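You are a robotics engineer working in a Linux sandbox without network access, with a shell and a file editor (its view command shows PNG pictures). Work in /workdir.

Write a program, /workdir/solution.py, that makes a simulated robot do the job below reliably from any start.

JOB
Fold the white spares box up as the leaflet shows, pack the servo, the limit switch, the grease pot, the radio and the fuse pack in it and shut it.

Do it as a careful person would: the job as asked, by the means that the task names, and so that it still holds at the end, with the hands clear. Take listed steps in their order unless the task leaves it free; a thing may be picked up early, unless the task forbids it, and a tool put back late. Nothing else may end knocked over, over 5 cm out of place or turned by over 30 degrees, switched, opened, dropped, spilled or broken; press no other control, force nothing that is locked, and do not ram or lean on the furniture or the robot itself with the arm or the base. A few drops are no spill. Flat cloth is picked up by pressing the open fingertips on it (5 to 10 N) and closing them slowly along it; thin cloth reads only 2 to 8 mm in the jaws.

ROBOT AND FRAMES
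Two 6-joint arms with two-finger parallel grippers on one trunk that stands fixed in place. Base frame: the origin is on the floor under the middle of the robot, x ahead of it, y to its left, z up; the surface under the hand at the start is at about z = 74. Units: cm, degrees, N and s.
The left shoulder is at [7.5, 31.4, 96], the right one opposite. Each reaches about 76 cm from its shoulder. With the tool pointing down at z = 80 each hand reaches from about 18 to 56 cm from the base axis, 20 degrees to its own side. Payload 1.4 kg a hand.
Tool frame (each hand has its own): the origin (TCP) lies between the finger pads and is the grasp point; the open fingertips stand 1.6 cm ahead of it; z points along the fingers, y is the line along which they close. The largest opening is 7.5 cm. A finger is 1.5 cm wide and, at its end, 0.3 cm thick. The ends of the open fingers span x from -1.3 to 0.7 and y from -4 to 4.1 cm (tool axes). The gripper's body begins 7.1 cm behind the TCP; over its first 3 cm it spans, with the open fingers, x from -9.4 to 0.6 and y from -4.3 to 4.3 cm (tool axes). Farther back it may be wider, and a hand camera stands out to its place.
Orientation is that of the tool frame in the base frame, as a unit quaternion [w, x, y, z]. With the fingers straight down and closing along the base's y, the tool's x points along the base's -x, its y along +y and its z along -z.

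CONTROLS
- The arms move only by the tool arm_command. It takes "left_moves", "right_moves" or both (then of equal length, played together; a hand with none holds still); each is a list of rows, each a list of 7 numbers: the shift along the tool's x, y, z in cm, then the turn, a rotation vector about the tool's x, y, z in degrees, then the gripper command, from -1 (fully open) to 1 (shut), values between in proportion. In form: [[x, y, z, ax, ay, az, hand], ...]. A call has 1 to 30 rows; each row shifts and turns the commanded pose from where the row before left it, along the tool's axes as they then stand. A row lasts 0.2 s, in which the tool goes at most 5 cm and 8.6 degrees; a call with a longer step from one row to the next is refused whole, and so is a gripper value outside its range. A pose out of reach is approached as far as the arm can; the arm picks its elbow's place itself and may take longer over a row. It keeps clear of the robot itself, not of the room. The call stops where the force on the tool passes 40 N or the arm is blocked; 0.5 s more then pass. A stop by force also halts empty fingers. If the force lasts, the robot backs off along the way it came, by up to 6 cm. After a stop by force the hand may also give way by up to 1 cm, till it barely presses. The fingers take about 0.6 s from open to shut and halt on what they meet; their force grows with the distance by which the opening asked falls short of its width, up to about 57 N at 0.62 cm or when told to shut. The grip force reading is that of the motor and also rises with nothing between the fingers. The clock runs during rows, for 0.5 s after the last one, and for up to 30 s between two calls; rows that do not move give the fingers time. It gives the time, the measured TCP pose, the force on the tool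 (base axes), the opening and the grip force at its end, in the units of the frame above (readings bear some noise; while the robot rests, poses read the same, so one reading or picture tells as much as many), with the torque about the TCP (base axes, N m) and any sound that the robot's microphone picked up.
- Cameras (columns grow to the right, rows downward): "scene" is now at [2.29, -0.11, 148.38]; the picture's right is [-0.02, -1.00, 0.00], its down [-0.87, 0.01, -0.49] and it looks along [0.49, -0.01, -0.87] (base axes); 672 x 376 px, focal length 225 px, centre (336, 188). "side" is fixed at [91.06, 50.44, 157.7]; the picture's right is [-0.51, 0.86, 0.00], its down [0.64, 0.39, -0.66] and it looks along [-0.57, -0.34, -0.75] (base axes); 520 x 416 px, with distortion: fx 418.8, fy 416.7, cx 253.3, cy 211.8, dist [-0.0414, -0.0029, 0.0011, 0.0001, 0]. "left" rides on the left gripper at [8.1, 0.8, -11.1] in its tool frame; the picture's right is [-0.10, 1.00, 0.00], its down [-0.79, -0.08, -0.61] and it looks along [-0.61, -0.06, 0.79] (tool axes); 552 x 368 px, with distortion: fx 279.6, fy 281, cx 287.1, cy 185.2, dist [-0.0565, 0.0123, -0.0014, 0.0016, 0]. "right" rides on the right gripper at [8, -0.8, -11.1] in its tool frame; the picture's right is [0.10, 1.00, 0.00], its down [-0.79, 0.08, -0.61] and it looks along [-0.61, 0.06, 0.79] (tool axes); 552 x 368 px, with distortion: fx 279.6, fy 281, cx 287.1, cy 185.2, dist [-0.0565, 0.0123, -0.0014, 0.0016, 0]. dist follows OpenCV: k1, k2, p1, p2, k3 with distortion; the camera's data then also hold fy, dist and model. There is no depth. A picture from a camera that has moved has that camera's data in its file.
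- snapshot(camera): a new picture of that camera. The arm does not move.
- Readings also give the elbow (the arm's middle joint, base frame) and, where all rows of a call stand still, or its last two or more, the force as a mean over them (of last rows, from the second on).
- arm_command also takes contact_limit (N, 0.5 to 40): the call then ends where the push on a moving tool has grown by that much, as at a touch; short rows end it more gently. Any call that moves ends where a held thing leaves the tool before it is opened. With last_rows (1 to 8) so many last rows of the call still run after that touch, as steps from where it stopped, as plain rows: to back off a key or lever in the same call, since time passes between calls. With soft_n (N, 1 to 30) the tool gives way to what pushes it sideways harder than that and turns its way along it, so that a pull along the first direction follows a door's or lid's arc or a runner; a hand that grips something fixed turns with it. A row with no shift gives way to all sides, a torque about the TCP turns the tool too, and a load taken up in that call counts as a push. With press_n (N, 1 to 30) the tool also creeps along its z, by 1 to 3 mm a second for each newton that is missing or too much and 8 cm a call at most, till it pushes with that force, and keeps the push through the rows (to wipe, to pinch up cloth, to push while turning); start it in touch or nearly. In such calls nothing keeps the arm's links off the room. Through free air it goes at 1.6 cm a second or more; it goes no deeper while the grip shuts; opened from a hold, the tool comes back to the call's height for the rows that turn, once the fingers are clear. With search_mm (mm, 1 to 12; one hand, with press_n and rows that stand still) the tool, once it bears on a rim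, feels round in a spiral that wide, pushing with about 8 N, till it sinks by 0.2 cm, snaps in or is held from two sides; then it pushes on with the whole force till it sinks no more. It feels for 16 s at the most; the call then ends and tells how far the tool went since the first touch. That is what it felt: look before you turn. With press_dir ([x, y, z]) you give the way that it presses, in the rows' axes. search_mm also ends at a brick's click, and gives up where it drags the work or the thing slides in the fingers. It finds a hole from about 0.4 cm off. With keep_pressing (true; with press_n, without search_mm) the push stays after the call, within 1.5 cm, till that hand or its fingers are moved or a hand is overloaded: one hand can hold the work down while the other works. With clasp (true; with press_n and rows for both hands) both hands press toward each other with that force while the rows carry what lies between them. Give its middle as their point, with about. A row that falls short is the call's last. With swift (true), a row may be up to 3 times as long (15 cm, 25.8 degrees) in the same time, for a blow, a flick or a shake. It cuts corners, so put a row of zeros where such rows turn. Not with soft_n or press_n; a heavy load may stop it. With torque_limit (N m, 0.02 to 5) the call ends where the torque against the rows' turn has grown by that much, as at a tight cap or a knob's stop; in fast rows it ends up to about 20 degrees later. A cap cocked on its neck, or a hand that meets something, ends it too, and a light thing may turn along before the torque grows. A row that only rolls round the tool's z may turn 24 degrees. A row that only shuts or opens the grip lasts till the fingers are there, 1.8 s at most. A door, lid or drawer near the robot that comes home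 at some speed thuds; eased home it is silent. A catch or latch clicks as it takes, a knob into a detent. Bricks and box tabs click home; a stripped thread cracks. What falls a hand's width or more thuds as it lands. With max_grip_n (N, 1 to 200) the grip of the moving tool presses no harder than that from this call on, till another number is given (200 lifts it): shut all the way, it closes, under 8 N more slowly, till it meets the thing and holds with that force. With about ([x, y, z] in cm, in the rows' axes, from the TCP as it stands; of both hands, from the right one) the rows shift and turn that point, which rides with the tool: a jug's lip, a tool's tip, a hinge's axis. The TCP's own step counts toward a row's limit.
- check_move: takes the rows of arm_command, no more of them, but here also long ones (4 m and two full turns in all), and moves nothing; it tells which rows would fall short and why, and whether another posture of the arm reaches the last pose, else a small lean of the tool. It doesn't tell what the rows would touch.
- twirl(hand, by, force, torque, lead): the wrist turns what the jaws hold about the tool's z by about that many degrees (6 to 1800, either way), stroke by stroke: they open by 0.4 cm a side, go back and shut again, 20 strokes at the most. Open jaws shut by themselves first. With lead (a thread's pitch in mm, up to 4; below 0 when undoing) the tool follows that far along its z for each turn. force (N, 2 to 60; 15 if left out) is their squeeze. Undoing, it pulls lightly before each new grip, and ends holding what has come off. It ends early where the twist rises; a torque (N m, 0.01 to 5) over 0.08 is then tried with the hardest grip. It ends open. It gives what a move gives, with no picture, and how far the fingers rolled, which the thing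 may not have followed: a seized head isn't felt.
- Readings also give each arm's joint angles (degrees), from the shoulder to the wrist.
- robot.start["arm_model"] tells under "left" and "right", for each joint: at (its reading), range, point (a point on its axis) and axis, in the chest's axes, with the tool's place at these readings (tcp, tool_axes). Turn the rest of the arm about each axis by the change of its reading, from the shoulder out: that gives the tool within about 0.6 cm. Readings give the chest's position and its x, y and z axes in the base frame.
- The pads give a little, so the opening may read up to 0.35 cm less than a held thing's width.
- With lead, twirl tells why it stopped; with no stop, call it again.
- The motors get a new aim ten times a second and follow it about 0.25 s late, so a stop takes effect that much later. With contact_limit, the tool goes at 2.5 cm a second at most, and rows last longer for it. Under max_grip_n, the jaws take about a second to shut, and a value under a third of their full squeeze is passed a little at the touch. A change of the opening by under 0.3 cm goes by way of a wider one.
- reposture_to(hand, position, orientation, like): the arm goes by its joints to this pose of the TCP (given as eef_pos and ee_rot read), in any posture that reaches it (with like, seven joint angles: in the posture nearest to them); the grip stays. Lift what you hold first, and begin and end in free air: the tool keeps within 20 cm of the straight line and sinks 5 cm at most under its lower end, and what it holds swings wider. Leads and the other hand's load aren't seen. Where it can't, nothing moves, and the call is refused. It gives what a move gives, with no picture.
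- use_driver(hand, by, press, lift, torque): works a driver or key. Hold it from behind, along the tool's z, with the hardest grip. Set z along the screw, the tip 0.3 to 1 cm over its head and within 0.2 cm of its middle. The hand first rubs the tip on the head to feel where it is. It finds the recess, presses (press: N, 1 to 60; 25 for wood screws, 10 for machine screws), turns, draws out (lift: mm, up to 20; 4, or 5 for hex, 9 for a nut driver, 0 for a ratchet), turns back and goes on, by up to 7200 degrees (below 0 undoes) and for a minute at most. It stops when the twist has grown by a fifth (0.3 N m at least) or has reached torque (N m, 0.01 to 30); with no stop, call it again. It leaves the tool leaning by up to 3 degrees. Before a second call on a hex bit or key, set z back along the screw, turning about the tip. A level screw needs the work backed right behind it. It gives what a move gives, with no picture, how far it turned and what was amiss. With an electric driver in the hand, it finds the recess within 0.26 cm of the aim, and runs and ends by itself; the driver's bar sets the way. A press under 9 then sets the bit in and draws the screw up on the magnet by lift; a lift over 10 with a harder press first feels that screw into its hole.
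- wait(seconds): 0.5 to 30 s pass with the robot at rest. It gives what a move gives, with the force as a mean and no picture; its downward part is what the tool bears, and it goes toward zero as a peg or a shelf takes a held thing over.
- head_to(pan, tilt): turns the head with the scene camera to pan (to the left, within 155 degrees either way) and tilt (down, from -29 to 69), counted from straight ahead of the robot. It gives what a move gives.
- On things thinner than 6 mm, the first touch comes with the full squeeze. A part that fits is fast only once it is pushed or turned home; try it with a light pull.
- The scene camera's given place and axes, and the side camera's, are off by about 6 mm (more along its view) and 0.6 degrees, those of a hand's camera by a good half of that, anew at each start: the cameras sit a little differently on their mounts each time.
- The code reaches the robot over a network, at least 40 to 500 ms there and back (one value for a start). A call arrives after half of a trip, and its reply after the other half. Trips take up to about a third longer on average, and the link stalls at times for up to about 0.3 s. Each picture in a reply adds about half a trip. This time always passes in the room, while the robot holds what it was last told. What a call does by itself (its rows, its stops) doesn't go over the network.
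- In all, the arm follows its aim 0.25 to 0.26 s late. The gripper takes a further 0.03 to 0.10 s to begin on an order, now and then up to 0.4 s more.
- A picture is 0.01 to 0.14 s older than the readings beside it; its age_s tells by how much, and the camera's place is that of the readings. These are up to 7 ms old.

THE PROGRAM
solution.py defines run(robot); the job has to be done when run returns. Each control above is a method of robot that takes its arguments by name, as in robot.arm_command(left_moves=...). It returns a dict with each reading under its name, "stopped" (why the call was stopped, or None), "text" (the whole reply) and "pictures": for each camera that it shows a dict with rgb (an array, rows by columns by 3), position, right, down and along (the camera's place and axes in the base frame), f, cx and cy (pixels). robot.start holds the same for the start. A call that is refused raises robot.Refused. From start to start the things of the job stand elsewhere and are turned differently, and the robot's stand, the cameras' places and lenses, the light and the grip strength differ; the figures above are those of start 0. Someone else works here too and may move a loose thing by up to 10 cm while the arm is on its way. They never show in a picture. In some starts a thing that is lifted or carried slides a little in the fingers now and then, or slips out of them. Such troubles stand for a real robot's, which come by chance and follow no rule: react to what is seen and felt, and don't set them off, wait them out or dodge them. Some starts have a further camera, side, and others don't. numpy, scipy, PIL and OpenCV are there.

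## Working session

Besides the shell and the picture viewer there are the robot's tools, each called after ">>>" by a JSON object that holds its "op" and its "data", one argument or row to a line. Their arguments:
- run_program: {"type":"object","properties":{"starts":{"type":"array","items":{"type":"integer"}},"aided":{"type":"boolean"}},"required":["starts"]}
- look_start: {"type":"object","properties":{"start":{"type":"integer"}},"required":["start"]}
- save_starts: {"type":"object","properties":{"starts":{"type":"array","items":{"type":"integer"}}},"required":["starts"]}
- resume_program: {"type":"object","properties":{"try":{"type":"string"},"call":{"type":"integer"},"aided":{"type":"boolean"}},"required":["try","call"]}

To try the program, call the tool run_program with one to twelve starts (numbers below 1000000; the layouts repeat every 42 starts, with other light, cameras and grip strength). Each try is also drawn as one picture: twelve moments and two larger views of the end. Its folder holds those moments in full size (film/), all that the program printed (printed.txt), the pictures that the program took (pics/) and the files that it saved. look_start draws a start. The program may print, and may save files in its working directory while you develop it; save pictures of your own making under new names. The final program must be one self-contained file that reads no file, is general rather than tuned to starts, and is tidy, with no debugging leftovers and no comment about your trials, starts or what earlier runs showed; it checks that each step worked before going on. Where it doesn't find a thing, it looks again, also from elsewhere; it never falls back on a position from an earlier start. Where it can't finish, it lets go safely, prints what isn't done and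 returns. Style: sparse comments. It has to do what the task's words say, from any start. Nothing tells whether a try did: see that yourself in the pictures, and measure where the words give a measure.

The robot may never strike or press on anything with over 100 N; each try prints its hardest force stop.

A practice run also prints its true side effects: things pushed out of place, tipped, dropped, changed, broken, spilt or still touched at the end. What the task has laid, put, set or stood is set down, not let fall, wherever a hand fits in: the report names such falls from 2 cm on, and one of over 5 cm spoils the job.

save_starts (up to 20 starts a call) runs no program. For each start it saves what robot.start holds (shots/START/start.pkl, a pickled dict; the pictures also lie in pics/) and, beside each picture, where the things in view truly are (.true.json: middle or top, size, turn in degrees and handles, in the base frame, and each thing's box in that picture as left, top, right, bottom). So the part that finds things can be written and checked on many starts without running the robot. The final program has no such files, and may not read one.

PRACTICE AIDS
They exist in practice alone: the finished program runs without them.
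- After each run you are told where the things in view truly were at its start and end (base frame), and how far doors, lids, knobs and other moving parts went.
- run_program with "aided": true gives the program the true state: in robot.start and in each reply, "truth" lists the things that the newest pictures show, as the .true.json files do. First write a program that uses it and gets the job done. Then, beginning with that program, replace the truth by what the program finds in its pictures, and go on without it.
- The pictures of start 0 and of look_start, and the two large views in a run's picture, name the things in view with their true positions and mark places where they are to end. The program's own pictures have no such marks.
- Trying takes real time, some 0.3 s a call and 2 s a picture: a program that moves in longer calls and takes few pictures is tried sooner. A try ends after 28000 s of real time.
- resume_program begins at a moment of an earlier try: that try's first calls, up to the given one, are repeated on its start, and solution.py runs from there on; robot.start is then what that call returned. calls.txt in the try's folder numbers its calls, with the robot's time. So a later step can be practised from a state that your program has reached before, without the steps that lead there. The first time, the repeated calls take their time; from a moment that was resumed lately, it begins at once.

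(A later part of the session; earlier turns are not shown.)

View /workdir/v/a.png

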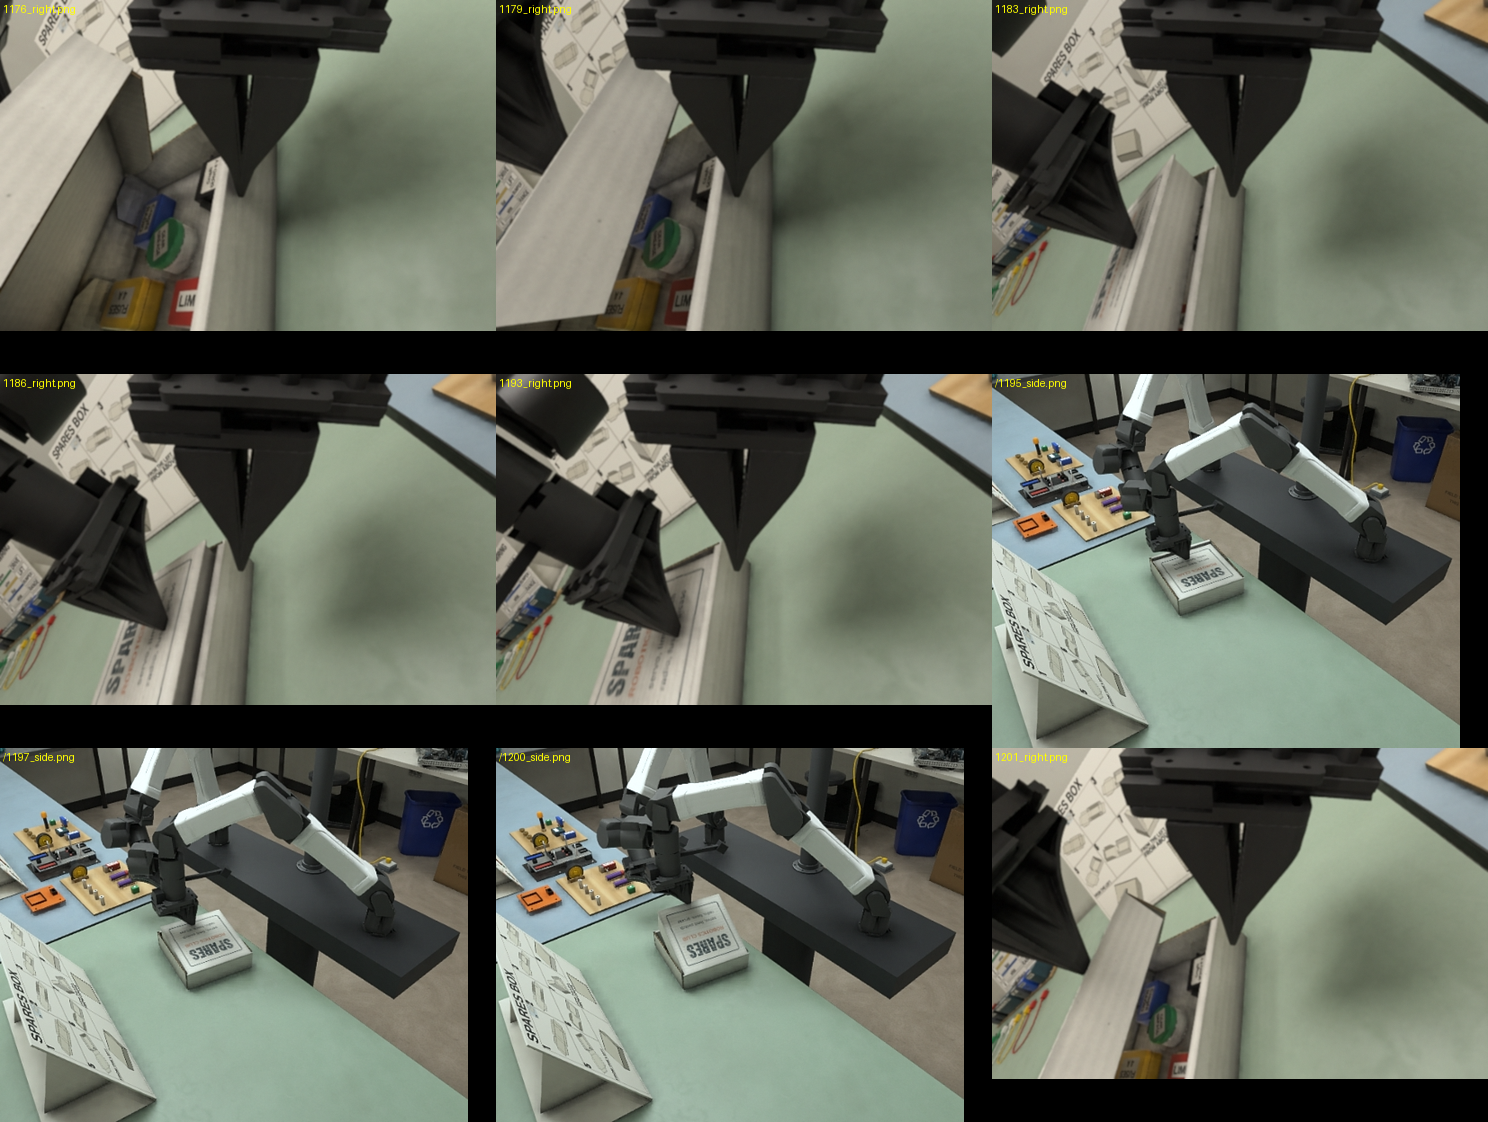

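```bash
cd /workdir; ls; wc -l src/*.py; cat src/lid.py; cat exp/e39.py
```

```text
__pycache__
b
b2
ev.py
exp
fit0.py
it0.py
it1.py
it2.py
it3.py
it4.py
it5.py
it6.py
it7.py
lg
lib0.py
lk.py
log.txt
mont.py
off.py
old
pics
pl.py
runs
shots
show
solution.py
src
start0
t1.py
trace.txt
v
  194 src/base.py
   82 src/bench.py
   81 src/calib.py
  353 src/folds.py
  221 src/items.py
  106 src/lid.py
  109 src/model.py
  270 src/motion.py
   87 src/parts.py
  118 src/plan.py
   53 src/scene.py
  189 src/track.py
 1863 total


def lid_pose(back, lid):
    return panel_poses({'back': back, 'lid': lid})[NAMES.index('lid')]


def behind(poses, width, v):
    """Whether a hand stays on the lid's side of v, which leaves the other hand room at the front wall."""
    return spread(np.array(poses), hand_points(width))[..., 1].min() > v


def hoisting_ways(arm, angles):
    """The hand takes a wing, leaning back, and turns with the lid and the back wall as it raises them."""
    ways, start = [], lid_pose(angles['back'], angles['lid'])
    for (c, s), v, side, lean, most in itertools.product(SIDES.items(), (21, 24, 27), (1, -1), (0, 15, 28, 38), (48, 56)):
        tilt = about_crease(hinge_frame('wing' + c), angles['wing' + c] - 90)
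        grip = tilt @ hand_pose(np.eye(4), (s * 8.2, v, 2.3), side, 0, lean * side)
        poses = [start @ grip] + [lid_pose(a, 0) @ grip for a in np.linspace(0, most, 5)[1:]] + [shift(0, 0, 3) @ start @ grip]
        if behind(poses, 3.0, 2):
            ways.append(Way((56 - most) / 3, poses, 3.0, ['wing' + c], only=arm, fixed=[0, -1], most=most, grip=grip))
    return ways


def pushing_ways(arm, start, end):
    """Shut jaws go behind the lid's end and follow it over. They slide toward the hinge, and then toward the flap."""
    slopes = np.linspace(start, end, int((end - start) / 6) + 2)
    backs = np.interp(slopes, (0, 98, 180), (0, 90, 90))
    reaches = np.interp(slopes, (start + 10, 120, 180), (2.2, 6, 3))
    lids = np.array([lid_pose(b, a - b) for a, b in zip(slopes, backs)])
    cloud, finger = hand_cloud(0.0)
    ways = []
    for twist, side, first, last, u in itertools.product((-90, -45, 0, 45), (1, -1), (40, 27, 15), (0, 20), (-3, 0, 3)):
        poses = []
        for slope, lid, reach in zip(slopes, lids, reaches):
            lean = np.interp(slope, (90, 170), (first, last))
            along = max(slope, 90 - lean)
            tip = apply(lid, (u, 31.35, 0)) - reach * vec(0, cos(along), sin(along))
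            tip += np.interp(slope + lean, (90, 120), (0.6, 0.1)) * vec(0, sin(along), -cos(along))
            poses.append(pose(rot((-lean, 0, 0)), tip) @ hand_pose(np.eye(4), (0, 0, 0), side, twist=twist))
        Q = spread(np.linalg.inv(lids) @ poses, cloud)
        held = np.array(poses)[slopes < 160]
        if (np.maximum(-Q[..., 2], Q[..., 1] - 31.4) > np.where(finger, -0.7, 1)).all() and behind(held, 0.0, 2 if end < 120 else -9):
            entry = shift(0, 3.5, 0) @ poses[0]
            ways.append(Way(abs(u) / 3 + (40 - first) / 20, [shift(0, 0, 6) @ entry, entry, *poses], 0.0, NAMES, only=arm,
                            fixed=[0, 1], slopes=slopes))
    return ways


def steadying_ways(arm):
    """The jaws take the front wall."""
    ways = []
    for u, side, pitch in itertools.product((-4, 0, 4), (1, -1), (-12, 0, 12, 24)):
        grip = hand_pose(hinge_frame('front'), (-0.34, u, 3.6), side, 0, pitch)
        ways.append(Way(abs(u) / 4 + abs(pitch) / 12, [grip, shift(0, 0, 3) @ grip], 3.0, NAMES, only=arm))
    return ways


def backing_ways(arm):
    """Shut jaws stand against the outside of the front wall, leaning out of the lid's way."""
    ways = []
    for u, side, pitch, lean in itertools.product((-2, 0, 2), (1, -1), (-12, 0, 12, 24), (42, 34)):
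        T = hand_pose(hinge_frame('front'), (0.4, u, 3.8), side, -lean, pitch)
        ways.append(Way(abs(u) / 2 + abs(pitch) / 12 + (42 - lean) / 6, [T, shift(0, -2, 0) @ T, shift(0, -2, 4) @ T], 0.0, NAMES, only=arm))
    return ways


class Closer(Packer):
    def slope(self):
        return self.angles['back'] + self.angles['lid']

    def steady(self, way):
        self.approach(way.arm, self.B @ way.poses[0], 3, 3.0)
        self.jaws(way.arm, 0, rest=5, max_grip_n=20)
        way.arm.busy = True

    def unhand(self, arm):
        self.jaws(arm, 3.0, rest=2, max_grip_n=200)
        self.go(arm, shift(0, 0, 3) @ arm.goal)
        arm.busy = False

    def hoist(self, way):
        """Raises the lid by a wing, so that it comes to rest off the table."""
        arm = way.arm
        self.approach(arm, self.B @ way.poses[0], 3, 3.0)
        self.jaws(arm, 0, rest=4, max_grip_n=200)
        arc = [self.B @ lid_pose(a, 0) @ way.grip for a in np.linspace(0, way.most, 9)]
        self.go(arm, *arc[1:], speed=6)
        self.take(self.robot.wait(seconds=6))
        self.go(arm, *arc[:2:-1], speed=6)
        self.jaws(arm, 2.5, rest=2)
        self.go(arm, arm.goal @ shift(0, 0, -4))
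        self.angles['back'] = 20
        self.park(arm)
        self.look(changed={'back': (0, 40), 'lid': (-10, 30)})

    def push(self, way, first, last):
        """Pushes the lid through a range of slopes. Tells whether it gave way."""
        arm = way.arm
        if first == 0:
            self.travel({arm: self.B @ way.poses[0]}, self.height(), 0.0)
            self.go(arm, self.B @ way.poses[1], speed=8)
            self.settle(arm, 0.2)
        for T, slope in zip(self.B @ way.poses[2:], way.slopes):
            if first < slope <= last and (self.go(arm, T, speed=5) or apart(arm.now, T)[0] > 2.2):
                return False
        return True
@guarded
def run(robot):
    j=restore(Closer,robot,'runs/068_start13/ck_raised.pkl',1056); L,R=j.arms
    for a in j.arms: a.update(j.robot.last)
    j.watch=('front','top','inner','back','lid','flap')
    H=hinge_frame('front')
    ws=[Way(abs(p)/12,[hand_pose(H,(-0.4,0,5.4),1,0,p,t),hand_pose(H,(-0.4,0,9),1,0,p,t)],OPEN,NAMES,only=R) for t in (90,-90) for p in (0,12)]
    w=j.best(ws); j.approach(R,j.B@w.poses[0],2,OPEN)
    for f in (5,10,15,16): j.press(R,(f,f),0.2*(f==5)); j.take(j.robot.wait(seconds=3))
    j.take(j.robot.wait(seconds=10))
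    j.lift_off(R,6); j.look(R)
    way,st=j.choose(pushing_ways(L,j.slope()-2,180),backing_ways(R))
    j.hover(R,j.B@st.poses[2],0.0); j.go(R,j.B@st.poses[1],speed=6); j.settle(R,0.2); j.go(R,j.B@st.poses[0],speed=3); j.settle(R); R.busy=True
    first=0
    for last in (110,130,145,160):
        ok=j.push(way,first,last); snap(j,'right'); print(last,tv(j)); first=last
        if not ok: print('resists',last); return
    j.go(R,j.B@st.poses[1],j.B@shift(0,-5,2)@st.poses[2]); R.busy=False
    for last in (170,180):
        ok=j.push(way,first,last); snap(j,'right'); print(last,tv(j)); first=last
        if not ok: print('resists',last); return
    j.press(L,(4,4),0.3); save(j,'pressed')
    j.take(j.robot.wait(seconds=10)); snap(j,'right')
    j.lift_off(L,1); snap(j,'side'); j.go(L,shift(0,0,3)@L.goal); snap(j,'side'); j.go(L,shift(0,0,6)@L.goal)
    j.take(j.robot.wait(seconds=10)); snap(j,'side','right'); print(tv(j))
```

```bash
cd /workdir; cat src/folds.py
```

```text
LEVEL = -2.5  # the roll that puts one fingertip on the card and the other on the table
SPOTS = {'side': (-6, 0, 6), 'wing': (-2, 0, 2), 'flap': (-4, 0, 4), 'roll': (-2, 0, 2), 'fron': (-3, 0, 3)}


def crease_frames(name, angles):
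    """Hinge frames at the places along a flap where a hand may work."""
    return [hinge_frame(name, angles) @ shift(0, y + {'wing+': 1.2, 'wing-': -1.2}.get(name, 0), 0) for y in SPOTS[name[:4]]]


def about_crease(H, degrees):
    """The turn that folds the panel of this hinge frame on by so many degrees."""
    return turn_about(apply(H, (0, 0, CARD / 2)), -H[:3, 1] * degrees)


def jaw_pose(frame, inner, outer, y, side, pitch):
    """The pose and opening that put the two fingertips at these (x, z) of a frame."""
    (a, b), (c, d) = inner, outer
    return hand_pose(frame, ((a + c) / 2, y, (b + d) / 2), side, bearing(d - b, c - a), pitch), float(np.hypot(c - a, d - b))


def rolled(way, anchor, roll, width):
    """The hand's pose in the box frame with one fingertip on the card, anchor cm inside the crease."""
    return hand_pose(way.H, (-anchor, 0, CARD), way.side, roll, way.pitch, at=TIP - vec(0, way.side * width / 2, 0))


def tip_loads(way, outer):
    """The push of each fingertip, when the one outside the flap bears this share."""
    return vec(1 - outer, outer)[::way.side] * 26


def sweeping_ways(name, angles):
    """One fingertip bears on the card inside a flap, while the hand rolls about it and the other one lifts the flap."""
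    length, angle = panel_length(name), np.clip(angles[name], 0, 90)
    outer = length * cos(angle) + 0.4 + 0.7 * sin(angle)
    anchor = 1.25 if name == 'roll' else min(7.4 - outer, length + 1.3)
    tops = (43,) if name == 'roll' else (29,) if angle < 8 else (42, 33) if angle < 50 else (35,)
    ways = []
    for H, side, pitch, top in itertools.product(crease_frames(name, angles), (1, -1), (-12, 0, 12, 24), tops):
        way = Way(abs(pitch) / (5 if angle < 8 else 12) + (tops[0] - top) / 4, [], 6.0, family(name), apply(H, (-anchor, 0, 0)),
                  H=H, side=side, pitch=pitch, top=top, anchor=anchor, span=anchor + outer, length=length, angle=angle)
        start = rolled(way, anchor, 0, way.span)
        way.poses = np.array([shift(0, 0, length * sin(angle) + 2) @ start, start, rolled(way, anchor, top / 2, way.span - 1),
                              rolled(way, anchor, top, 4)])
        ways.append(way)
    return ways


def ear_ways(name, angles, most):
    H, angle = hinge_frame(name, angles), angles[name]
    up, out = H[:3, 1] * np.sign(H[2, 1]), H[:3, 0] * cos(angle) + H[:3, 2] * sin(angle)
    F = pose(np.array([np.cross(out, up), out, up]).T, apply(H, (0, 0, CARD / 2)))
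    ways = []
    for side, pitch in itertools.product((1, -1), (-15, 0, 12, 24, 33)):
        grip = hand_pose(F, (0, 3.2, 0.5), side, 0, pitch)
        poses = [grip, shift(0, 0, 3) @ grip] + [about_crease(H, t - angle) @ grip for t in np.linspace(angle, most, 6)]
        ways.append(Way(abs(pitch) / 12, poses, 2.5, [name, PANELS[name][0]], H=H))
    return ways


def drawing_ways(angles, move):
    """The hand takes a wall that stands, or else bears on the floor with both fingertips."""
    ways = []
    for name in standing_walls(angles):
        for H, side, pitch in itertools.product(crease_frames(name, angles), (1, -1), (-12, 0, 12, 24, 33)):
            T = about_crease(H, angles[name] - 90) @ hand_pose(H, (0, 0, 2.8), side, 0, pitch)
            lifted = [shift(0, 0, 3) @ T, move @ shift(0, 0, 4.5) @ T]
            ways.append(Way(abs(pitch) / 12, [T, move @ T] + lifted, 3.0, family(name), fixed=[0, 2]))
    for u, v, twist, pitch in itertools.product((-4, 0, 4), (1, 5), range(0, 360, 30), (0, 15, 28)) if not ways else ():
        T = hand_pose(np.eye(4), (u, v, CARD), 1, 0, pitch, twist)
        ways.append(Way(pitch / 12 + abs(u) / 4, [T, move @ T, shift(0, 0, 3) @ T], 7.5, fixed=[0, 2]))
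    return ways


def holding_ways(arm, end='front'):
    """Shut jaws bear on the floor, leaning away from that end of the box."""
    H = hinge_frame(end)
    ways = []
    for x, y, side, pitch in itertools.product((-14, -15.5), (-3, 0, 3), (1, -1), (0, 14, 26)):
        T = hand_pose(H, (x, y, CARD), side, 26, pitch)
        ways.append(Way(pitch / 12 + abs(y) / 6 + (x + 16) / 2, [T, shift(0, 0, 7) @ T], 0.0, only=arm, bears=T[:3, 3]))
    return ways


def carried(grip, front, lean):
    """Where a hand that holds the upright roll-over goes, to raise the front wall and lean the roll-over inward."""
    inner = NAMES.index('inner')
    return panel_poses({'front': front, 'roll': 90 + lean - front})[inner] @ inv(panel_poses({'roll': 90})[inner]) @ grip


def lifting_ways(arm, angles):
    ways = []
    for H, side, pitch in itertools.product(crease_frames('roll', {}), (1, -1), (-12, 0, 12, 24)):
        poses = [hand_pose(H, tip, side, 0, pitch) for tip in ((2.5, 0, 0.4), (2.5, 0, 3.5), (0, 0, 2.7))]
        poses += [shift(0, 0, up) @ carried(poses[2], front, 0) for front, up in ((50, 0), (100, 0), (100, 4))]
        ways.append(Way(abs(pitch) / 12, poses, 3.0, family('front'), H[:3, 3], only=arm, H=H, side=side, pitch=pitch))
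    return ways


def tucking_tips():
    """The (x, z) of the fingertip that folds the roll-over down, and of the one that backs the front wall."""
    tips = [((8, 6.9), (9, 6.9)), ((0, 6.9), (6, 3)), ((-2.9, 6.8), (2.8, 2.7)), ((-3.2, 6.5), (0.9, 3.3))]
    for a in range(79, 172, 7):
        x, z = -0.2 - 3.3 * sin(a), 5.4 + 3.3 * cos(a)
        tips.append(((x, z), (0.6 if a < 120 else 0.35, np.clip(z - 0.5, 2.2, 3.2))))
    return tips + [((-0.95, 2.7), (0.2, 2.7))]


def tucking_ways(arm):
    """The jaws fold the roll-over down near one end; then the hand leans along the wall and its body bears on the top."""
    H = hinge_frame('front')
    ways = []
    for side, pitch in itertools.product((1, -1), (-24, -12, 0, 12, 24)):
        path = [jaw_pose(H, *tips, 4.5 * side, side, pitch) for tips in tucking_tips()]
        seat = hand_pose(H, (-0.35, 4.5 * side, 3.3), side, 0, -30)
        poses = [path[k][0] for k in (0, 1, 2, 3, 8, -1)] + [seat, shift(0, 0, 3) @ path[0][0], shift(0, 0, 5) @ seat]
        ways.append(Way(abs(pitch) / 12, poses, 4.2, NAMES, only=arm, path=path, seat=seat))
    return ways


class Folder(Planner):
    def height(self):
        """A height over the table that clears the box and the parts."""
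        return max(4.0, 2 + footprint(self.angles)[:, 2].max())

    def hover(self, arm, goal, width):
        """Takes a hand to the goal over the top of the box, after taking the other one out of the way."""
        other = self.other(arm)
        if apart(other.goal, self.rest_pose(other))[0] > 5 and not other.busy:
            self.park(other)
        self.travel({arm: goal}, self.height(), width)

    def approach(self, arm, goal, above, width, **options):
        self.hover(arm, shift(0, 0, above) @ goal, width)
        self.go(arm, goal, speed=4, **options)
        self.settle(arm)

    def lift_off(self, arm, cm):
        """Takes the load off a hand that bears down, and raises it."""
        rows = self.track(arm, [shift(0, 0, 0.02 * arm.load.sum()) @ arm.goal], 10, rest=2, load=(0, 0))
        arm.load = np.zeros(2)
        self.play({arm: rows + self.track(arm, [shift(0, 0, cm + 0.5) @ arm.goal], 10)[1:]}, max_grip_n=200)

    def slide_box(self, goal):
        """Draws the box over the table, as far toward the goal as one hand reaches."""
        for share in (1, 0.6, 0.3):
            end = blend(self.B, goal, share)
            ways = drawing_ways(self.angles, inv(self.B) @ end)
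            way = self.best([w for w in ways if w.clear(self.angles)])
            if way:
                break
        else:
            raise Trouble('the box could not be moved')
        arm, start = way.arm, self.B @ way.poses[0]
        if way.touches:
            self.approach(arm, start, 3, 3.0)
            self.jaws(arm, 0, rest=4, max_grip_n=200)
        else:
            self.approach(arm, shift(0, 0, 0.4) @ start, 1.5, OPEN)
            self.press(arm, (4, 4), 0.4)
        touch, move = arm.now, end @ inv(self.B)
        self.go(arm, move @ arm.goal, speed=5)
        miss = (move @ touch - arm.now)[:3, 3]
        self.go(arm, shift(miss[0], miss[1], 0) @ arm.goal, speed=3)
        moved = arm.now @ inv(touch) @ self.B
        self.B = planar(*moved[:2, 3], yaw_of(moved), TABLE)
        if way.touches:
            self.let_go(arm)
        else:
            arm.goal = shift(*(arm.now[:2, 3] - arm.goal[:2, 3]), 0) @ arm.goal
            self.lift_off(arm, 5)
        self.look(arm, slide=2.5)

    def set_down(self, way):
        """Puts the fingertips on either side of a flap's edge and bears down. Tells whether that went well."""
        arm, flat = way.arm, way.angle < 8
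        start = self.B @ rolled(way, way.anchor, LEVEL, way.span)
        self.approach(arm, shift(0, 0, 0.45) @ start, way.length * sin(way.angle) + 1.2, way.span)
        if flat:
            self.press(arm, (4.5, 4.5), 0.45)
            self.go(arm, (arm.goal @ shift(0, -0.55 * way.side, 0), way.span - 1.2), rest=3, max_grip_n=20)
            way.anchor = np.clip(arm.width - way.length * cos(way.angle), way.anchor - 0.7, way.anchor)
        stopped = self.press(arm, tip_loads(way, 0.4 * flat), 0.45 * (not flat))
        way.sunk = way.level = (self.B @ rolled(way, way.anchor, LEVEL, arm.width) - arm.goal)[2, 3]
        way.origin = 0.0
        way.origin = self.inside(way) - way.anchor
        return not stopped

    def inside(self, way):
        """How far inside the crease the inner fingertip stands."""
        return -apply(inv(self.B @ way.H) @ way.arm.now, TIP - vec(0, way.side * way.arm.width / 2, 0))[0] - way.origin

    def roll_to(self, way, roll, width, jaws=None, pull=0.3, **options):
        """Rolls the hand about its inner fingertip, and keeps that one's push up."""
        way.sunk += 0.7 * self.sinking(way.arm)
        way.roll = roll
        goal = shift(0, 0, -way.sunk) @ self.B @ rolled(way, way.anchor + pull, roll, width)
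        options.setdefault('load', tip_loads(way, 0))
        return self.go(way.arm, goal, speed=2.5, width=jaws or width, **options)

    def prise(self, way):
        """Rolls the hand while its jaws pinch the edge of a flap that lies flat."""
        arm = way.arm
        jaws = arm.width - 1.2
        stopped = self.roll_to(way, LEVEL, arm.width - 0.1, jaws, 0, load=arm.load, rest=2, max_grip_n=14)
        for roll in np.linspace(LEVEL, way.top, int(way.top / 6) + 2)[1:]:
            if stopped or arm.squeeze < 1.5:
                break
            stopped = self.roll_to(way, roll, arm.width, jaws, 0.1, max_grip_n=14 if roll < 19 else 11)
        return not stopped

    def roll_up(self, way, most):
        """Rolls the hand while its jaws press on a raised flap's edge; lays the flap over once the edge has slid up the pad."""
        arm = way.arm
        for roll in np.linspace(LEVEL, way.top, 5):
            steep = np.degrees(np.arcsin(min(sin(way.angle) + way.anchor / way.length * sin(roll - LEVEL), sin(79))))
            width = way.anchor * cos(roll) + way.length * cos(steep)
            jaws = max(width - 1.2, way.anchor * cos(roll) + 0.85)
            if self.roll_to(way, roll, width, jaws if roll == LEVEL or jaws < arm.opening - 0.32 else arm.opening,
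                            rest=4 * (roll == LEVEL), max_grip_n=12 if steep > 52 else 8.5):
                return False
        inside = self.inside(way)
        if arm.width - inside * cos(roll) > way.length * cos(64) or inside < 2.6:
            return True
        radius = min(0.75 * way.length, inside * sin(way.top))
        for angle in np.arange(roll + 85, most + 12, 12).clip(0, most):
            turned = about_crease(np.eye(4), angle)
            tip, edge = (apply(turned, (r, 0, z))[[0, 2]] + (inside, -CARD) for r, z in ((radius, 0), (way.length, CARD)))
            if edge @ tip < 0:
                break
            if self.roll_to(way, bearing(tip[1], tip[0]), np.linalg.norm(tip), pull=0.8, max_grip_n=30):
                return False
        return True

    def sweep(self, way, most):
        """Works a flap up as far as one placing of the hand allows, and keeps it there so that the fold sets."""
        arm = way.arm
        if self.set_down(way) and (self.prise(way) if way.angle < 8 else self.roll_up(way, most)):
            self.take(self.robot.wait(seconds=5))
            span = min(way.anchor + way.length + 0.3, OPEN)
            steps = ((way.roll, arm.width + 0.5, way.sunk - 0.1), (way.roll / 2, span, way.level - 0.15), (4, span, way.level - 0.3))
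            self.go(arm, *[(shift(0, 0, -sunk) @ self.B @ rolled(way, way.anchor, r, w), w) for r, w, sunk in steps],
                    speed=7, load=arm.load / 2)
        else:
            self.jaws(arm, min(arm.width + 2, OPEN), max_grip_n=200)
        self.lift_off(arm, way.length + 1)

    def stand_up(self, way, length, angle, rise=0.0):
        """Takes a half raised flap between the jaws, which set it upright as they shut."""
        arm, H = way.arm, self.B @ way.H
        depth = min(length * sin(angle) - 0.25, 2.4)
        low = length * sin(angle) + CARD / 2 - depth
        ends = length * cos(angle), low * cos(angle) / sin(angle)
        outer = max(ends) + (0.7 if angle < 45 else 1.3)
        inner = min(ends) - 1.3 if angle > 30 else -0.5
        self.approach(arm, hand_pose(H, ((outer + inner) / 2, 0, low), way.side, 0, way.pitch), depth + 1, outer - inner)
        self.jaws(arm, 0, rest=3, max_grip_n=9)
        tips = [((length - depth / sin(a) / 2) * cos(a), 0, (length + rise) * sin(a) + CARD / 2 - depth)
                for a in np.linspace(angle, 90, 5)[1:]]
        self.go(arm, *[hand_pose(H, tip, way.side, 0, way.pitch) for tip in tips], speed=2.5, max_grip_n=22)
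        self.jaws(arm, 0, rest=2, max_grip_n=200)
        return arm.squeeze > 10 and 0.1 < arm.width < 0.4

    def bend(self, arm, H, start, most, end, dwell):
        """Turns the held flap about its crease to most, lets the fold set, comes back to end and lets go."""
        H, held = self.B @ H, arm.goal

        def arc(a, b):
            return [about_crease(H, t - start) @ held for t in np.linspace(a, b, int(abs(b - a) / 7) + 2)[1:]]

        self.go(arm, *arc(start, most), speed=7)
        if dwell:
            self.take(self.robot.wait(seconds=dwell))
        self.go(arm, *arc(most, end), speed=7)
        self.let_go(arm)

    def fold_ear(self, name, most, dwell, later=()):
        way = self.choose(ear_ways(name, self.angles, most), later=later)
        self.approach(way.arm, self.B @ way.poses[0], 3, 3.0)
        self.jaws(way.arm, 0, rest=4, max_grip_n=200)
        self.bend(way.arm, way.H, self.angles[name], most, 0.58 * most, dwell)
        return self.look(way.arm, changed={name: (-10, 120)}, slide=2.5)

    def raise_flap(self, name, most, enough):
        """Folds up a flap that lies on the table, till it rests at enough degrees."""
        for _ in range(8):
            if self.angles[name] >= enough:
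                return
            way = self.choose(sweeping_ways(name, self.angles), later=[sweeping_ways(name, {**self.angles, name: 75})])
            self.sweep(way, most)
            self.look(way.arm, changed={name: (0, 105)})
        raise Trouble(f'the {name} did not fold up')

    def prise_roll(self, later=()):
        way = self.choose(sweeping_ways('roll', self.angles), later=later)
        self.sweep(way, 0)
        self.look(way.arm, changed={'roll': (0, 50)})

    def let_go(self, arm, width=2.5, rise=4.5):
        self.jaws(arm, width, rest=2)
        self.go(arm, shift(0, 0, rise) @ arm.goal)

    def front_arm(self):
        return self.arms[int(self.B[1, 1] > 0)]

    def hold_down(self, way, force=14):
        self.approach(way.arm, shift(0, 0, 0.4) @ self.B @ way.poses[0], 1.5, 0.0)
        self.press(way.arm, (force / 2, force / 2), 0.4)
        way.arm.busy = True

    def release(self, arm):
        self.lift_off(arm, 7)
        arm.busy = False

    def lift_front(self, way):
        """Sets the roll-over upright and draws the front wall up by it."""
        arm = way.arm
        if self.stand_up(way, panel_length('roll'), self.angles['roll'], 0.5):
            grip = inv(self.B) @ arm.goal
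            for part in ((0, 25, 50), (50, 75, 100)):
                self.go(arm, *[self.B @ carried(grip, a, 0) for a in np.linspace(part[0], part[-1], 6)[1:]], speed=5)
            self.take(self.robot.wait(seconds=4))
        self.let_go(arm, 4.0, 4)
        self.look(arm, changed={'front': (0, 80), 'roll': (0, 80)})

    def tuck_roll(self, way):
        """Folds the roll-over down over the ears and presses its tabs into their slots. Tells whether they clicked."""
        arm, path = way.arm, [(self.B @ T, width) for T, width in way.path]
        self.heard = ''
        self.approach(arm, path[0][0], 2, path[0][1])
        self.go(arm, *path[1:4], speed=4, max_grip_n=200)
        self.settle(arm)
        for goal in path[4:]:
            self.go(arm, goal, speed=3)
            for _ in range(4):
                if max(arm.force[2], arm.squeeze) < 19:
                    break
                self.take(self.robot.wait(seconds=3))
        self.go(arm, (self.B @ way.seat, 1.2), speed=5)
        self.settle(arm)
        self.jaws(arm, 0, rest=6, max_grip_n=10)
        down = [float(x) for x in -arm.read[2, :3]]
        for _ in range(3):
            clicked = 'click' in self.heard
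            self.go(arm, rest=24, press_n=30, press_dir=down)
            arm.start_afresh()
            if clicked:
                break
        self.let_go(arm, 3.0, 7)
        if 'click' in self.heard:
            self.angles.update({'front': 90, 'roll': 180, 'side+': 89, 'side-': 89, 'front ear+': 90, 'front ear-': 90})
        return 'click' in self.heard
```

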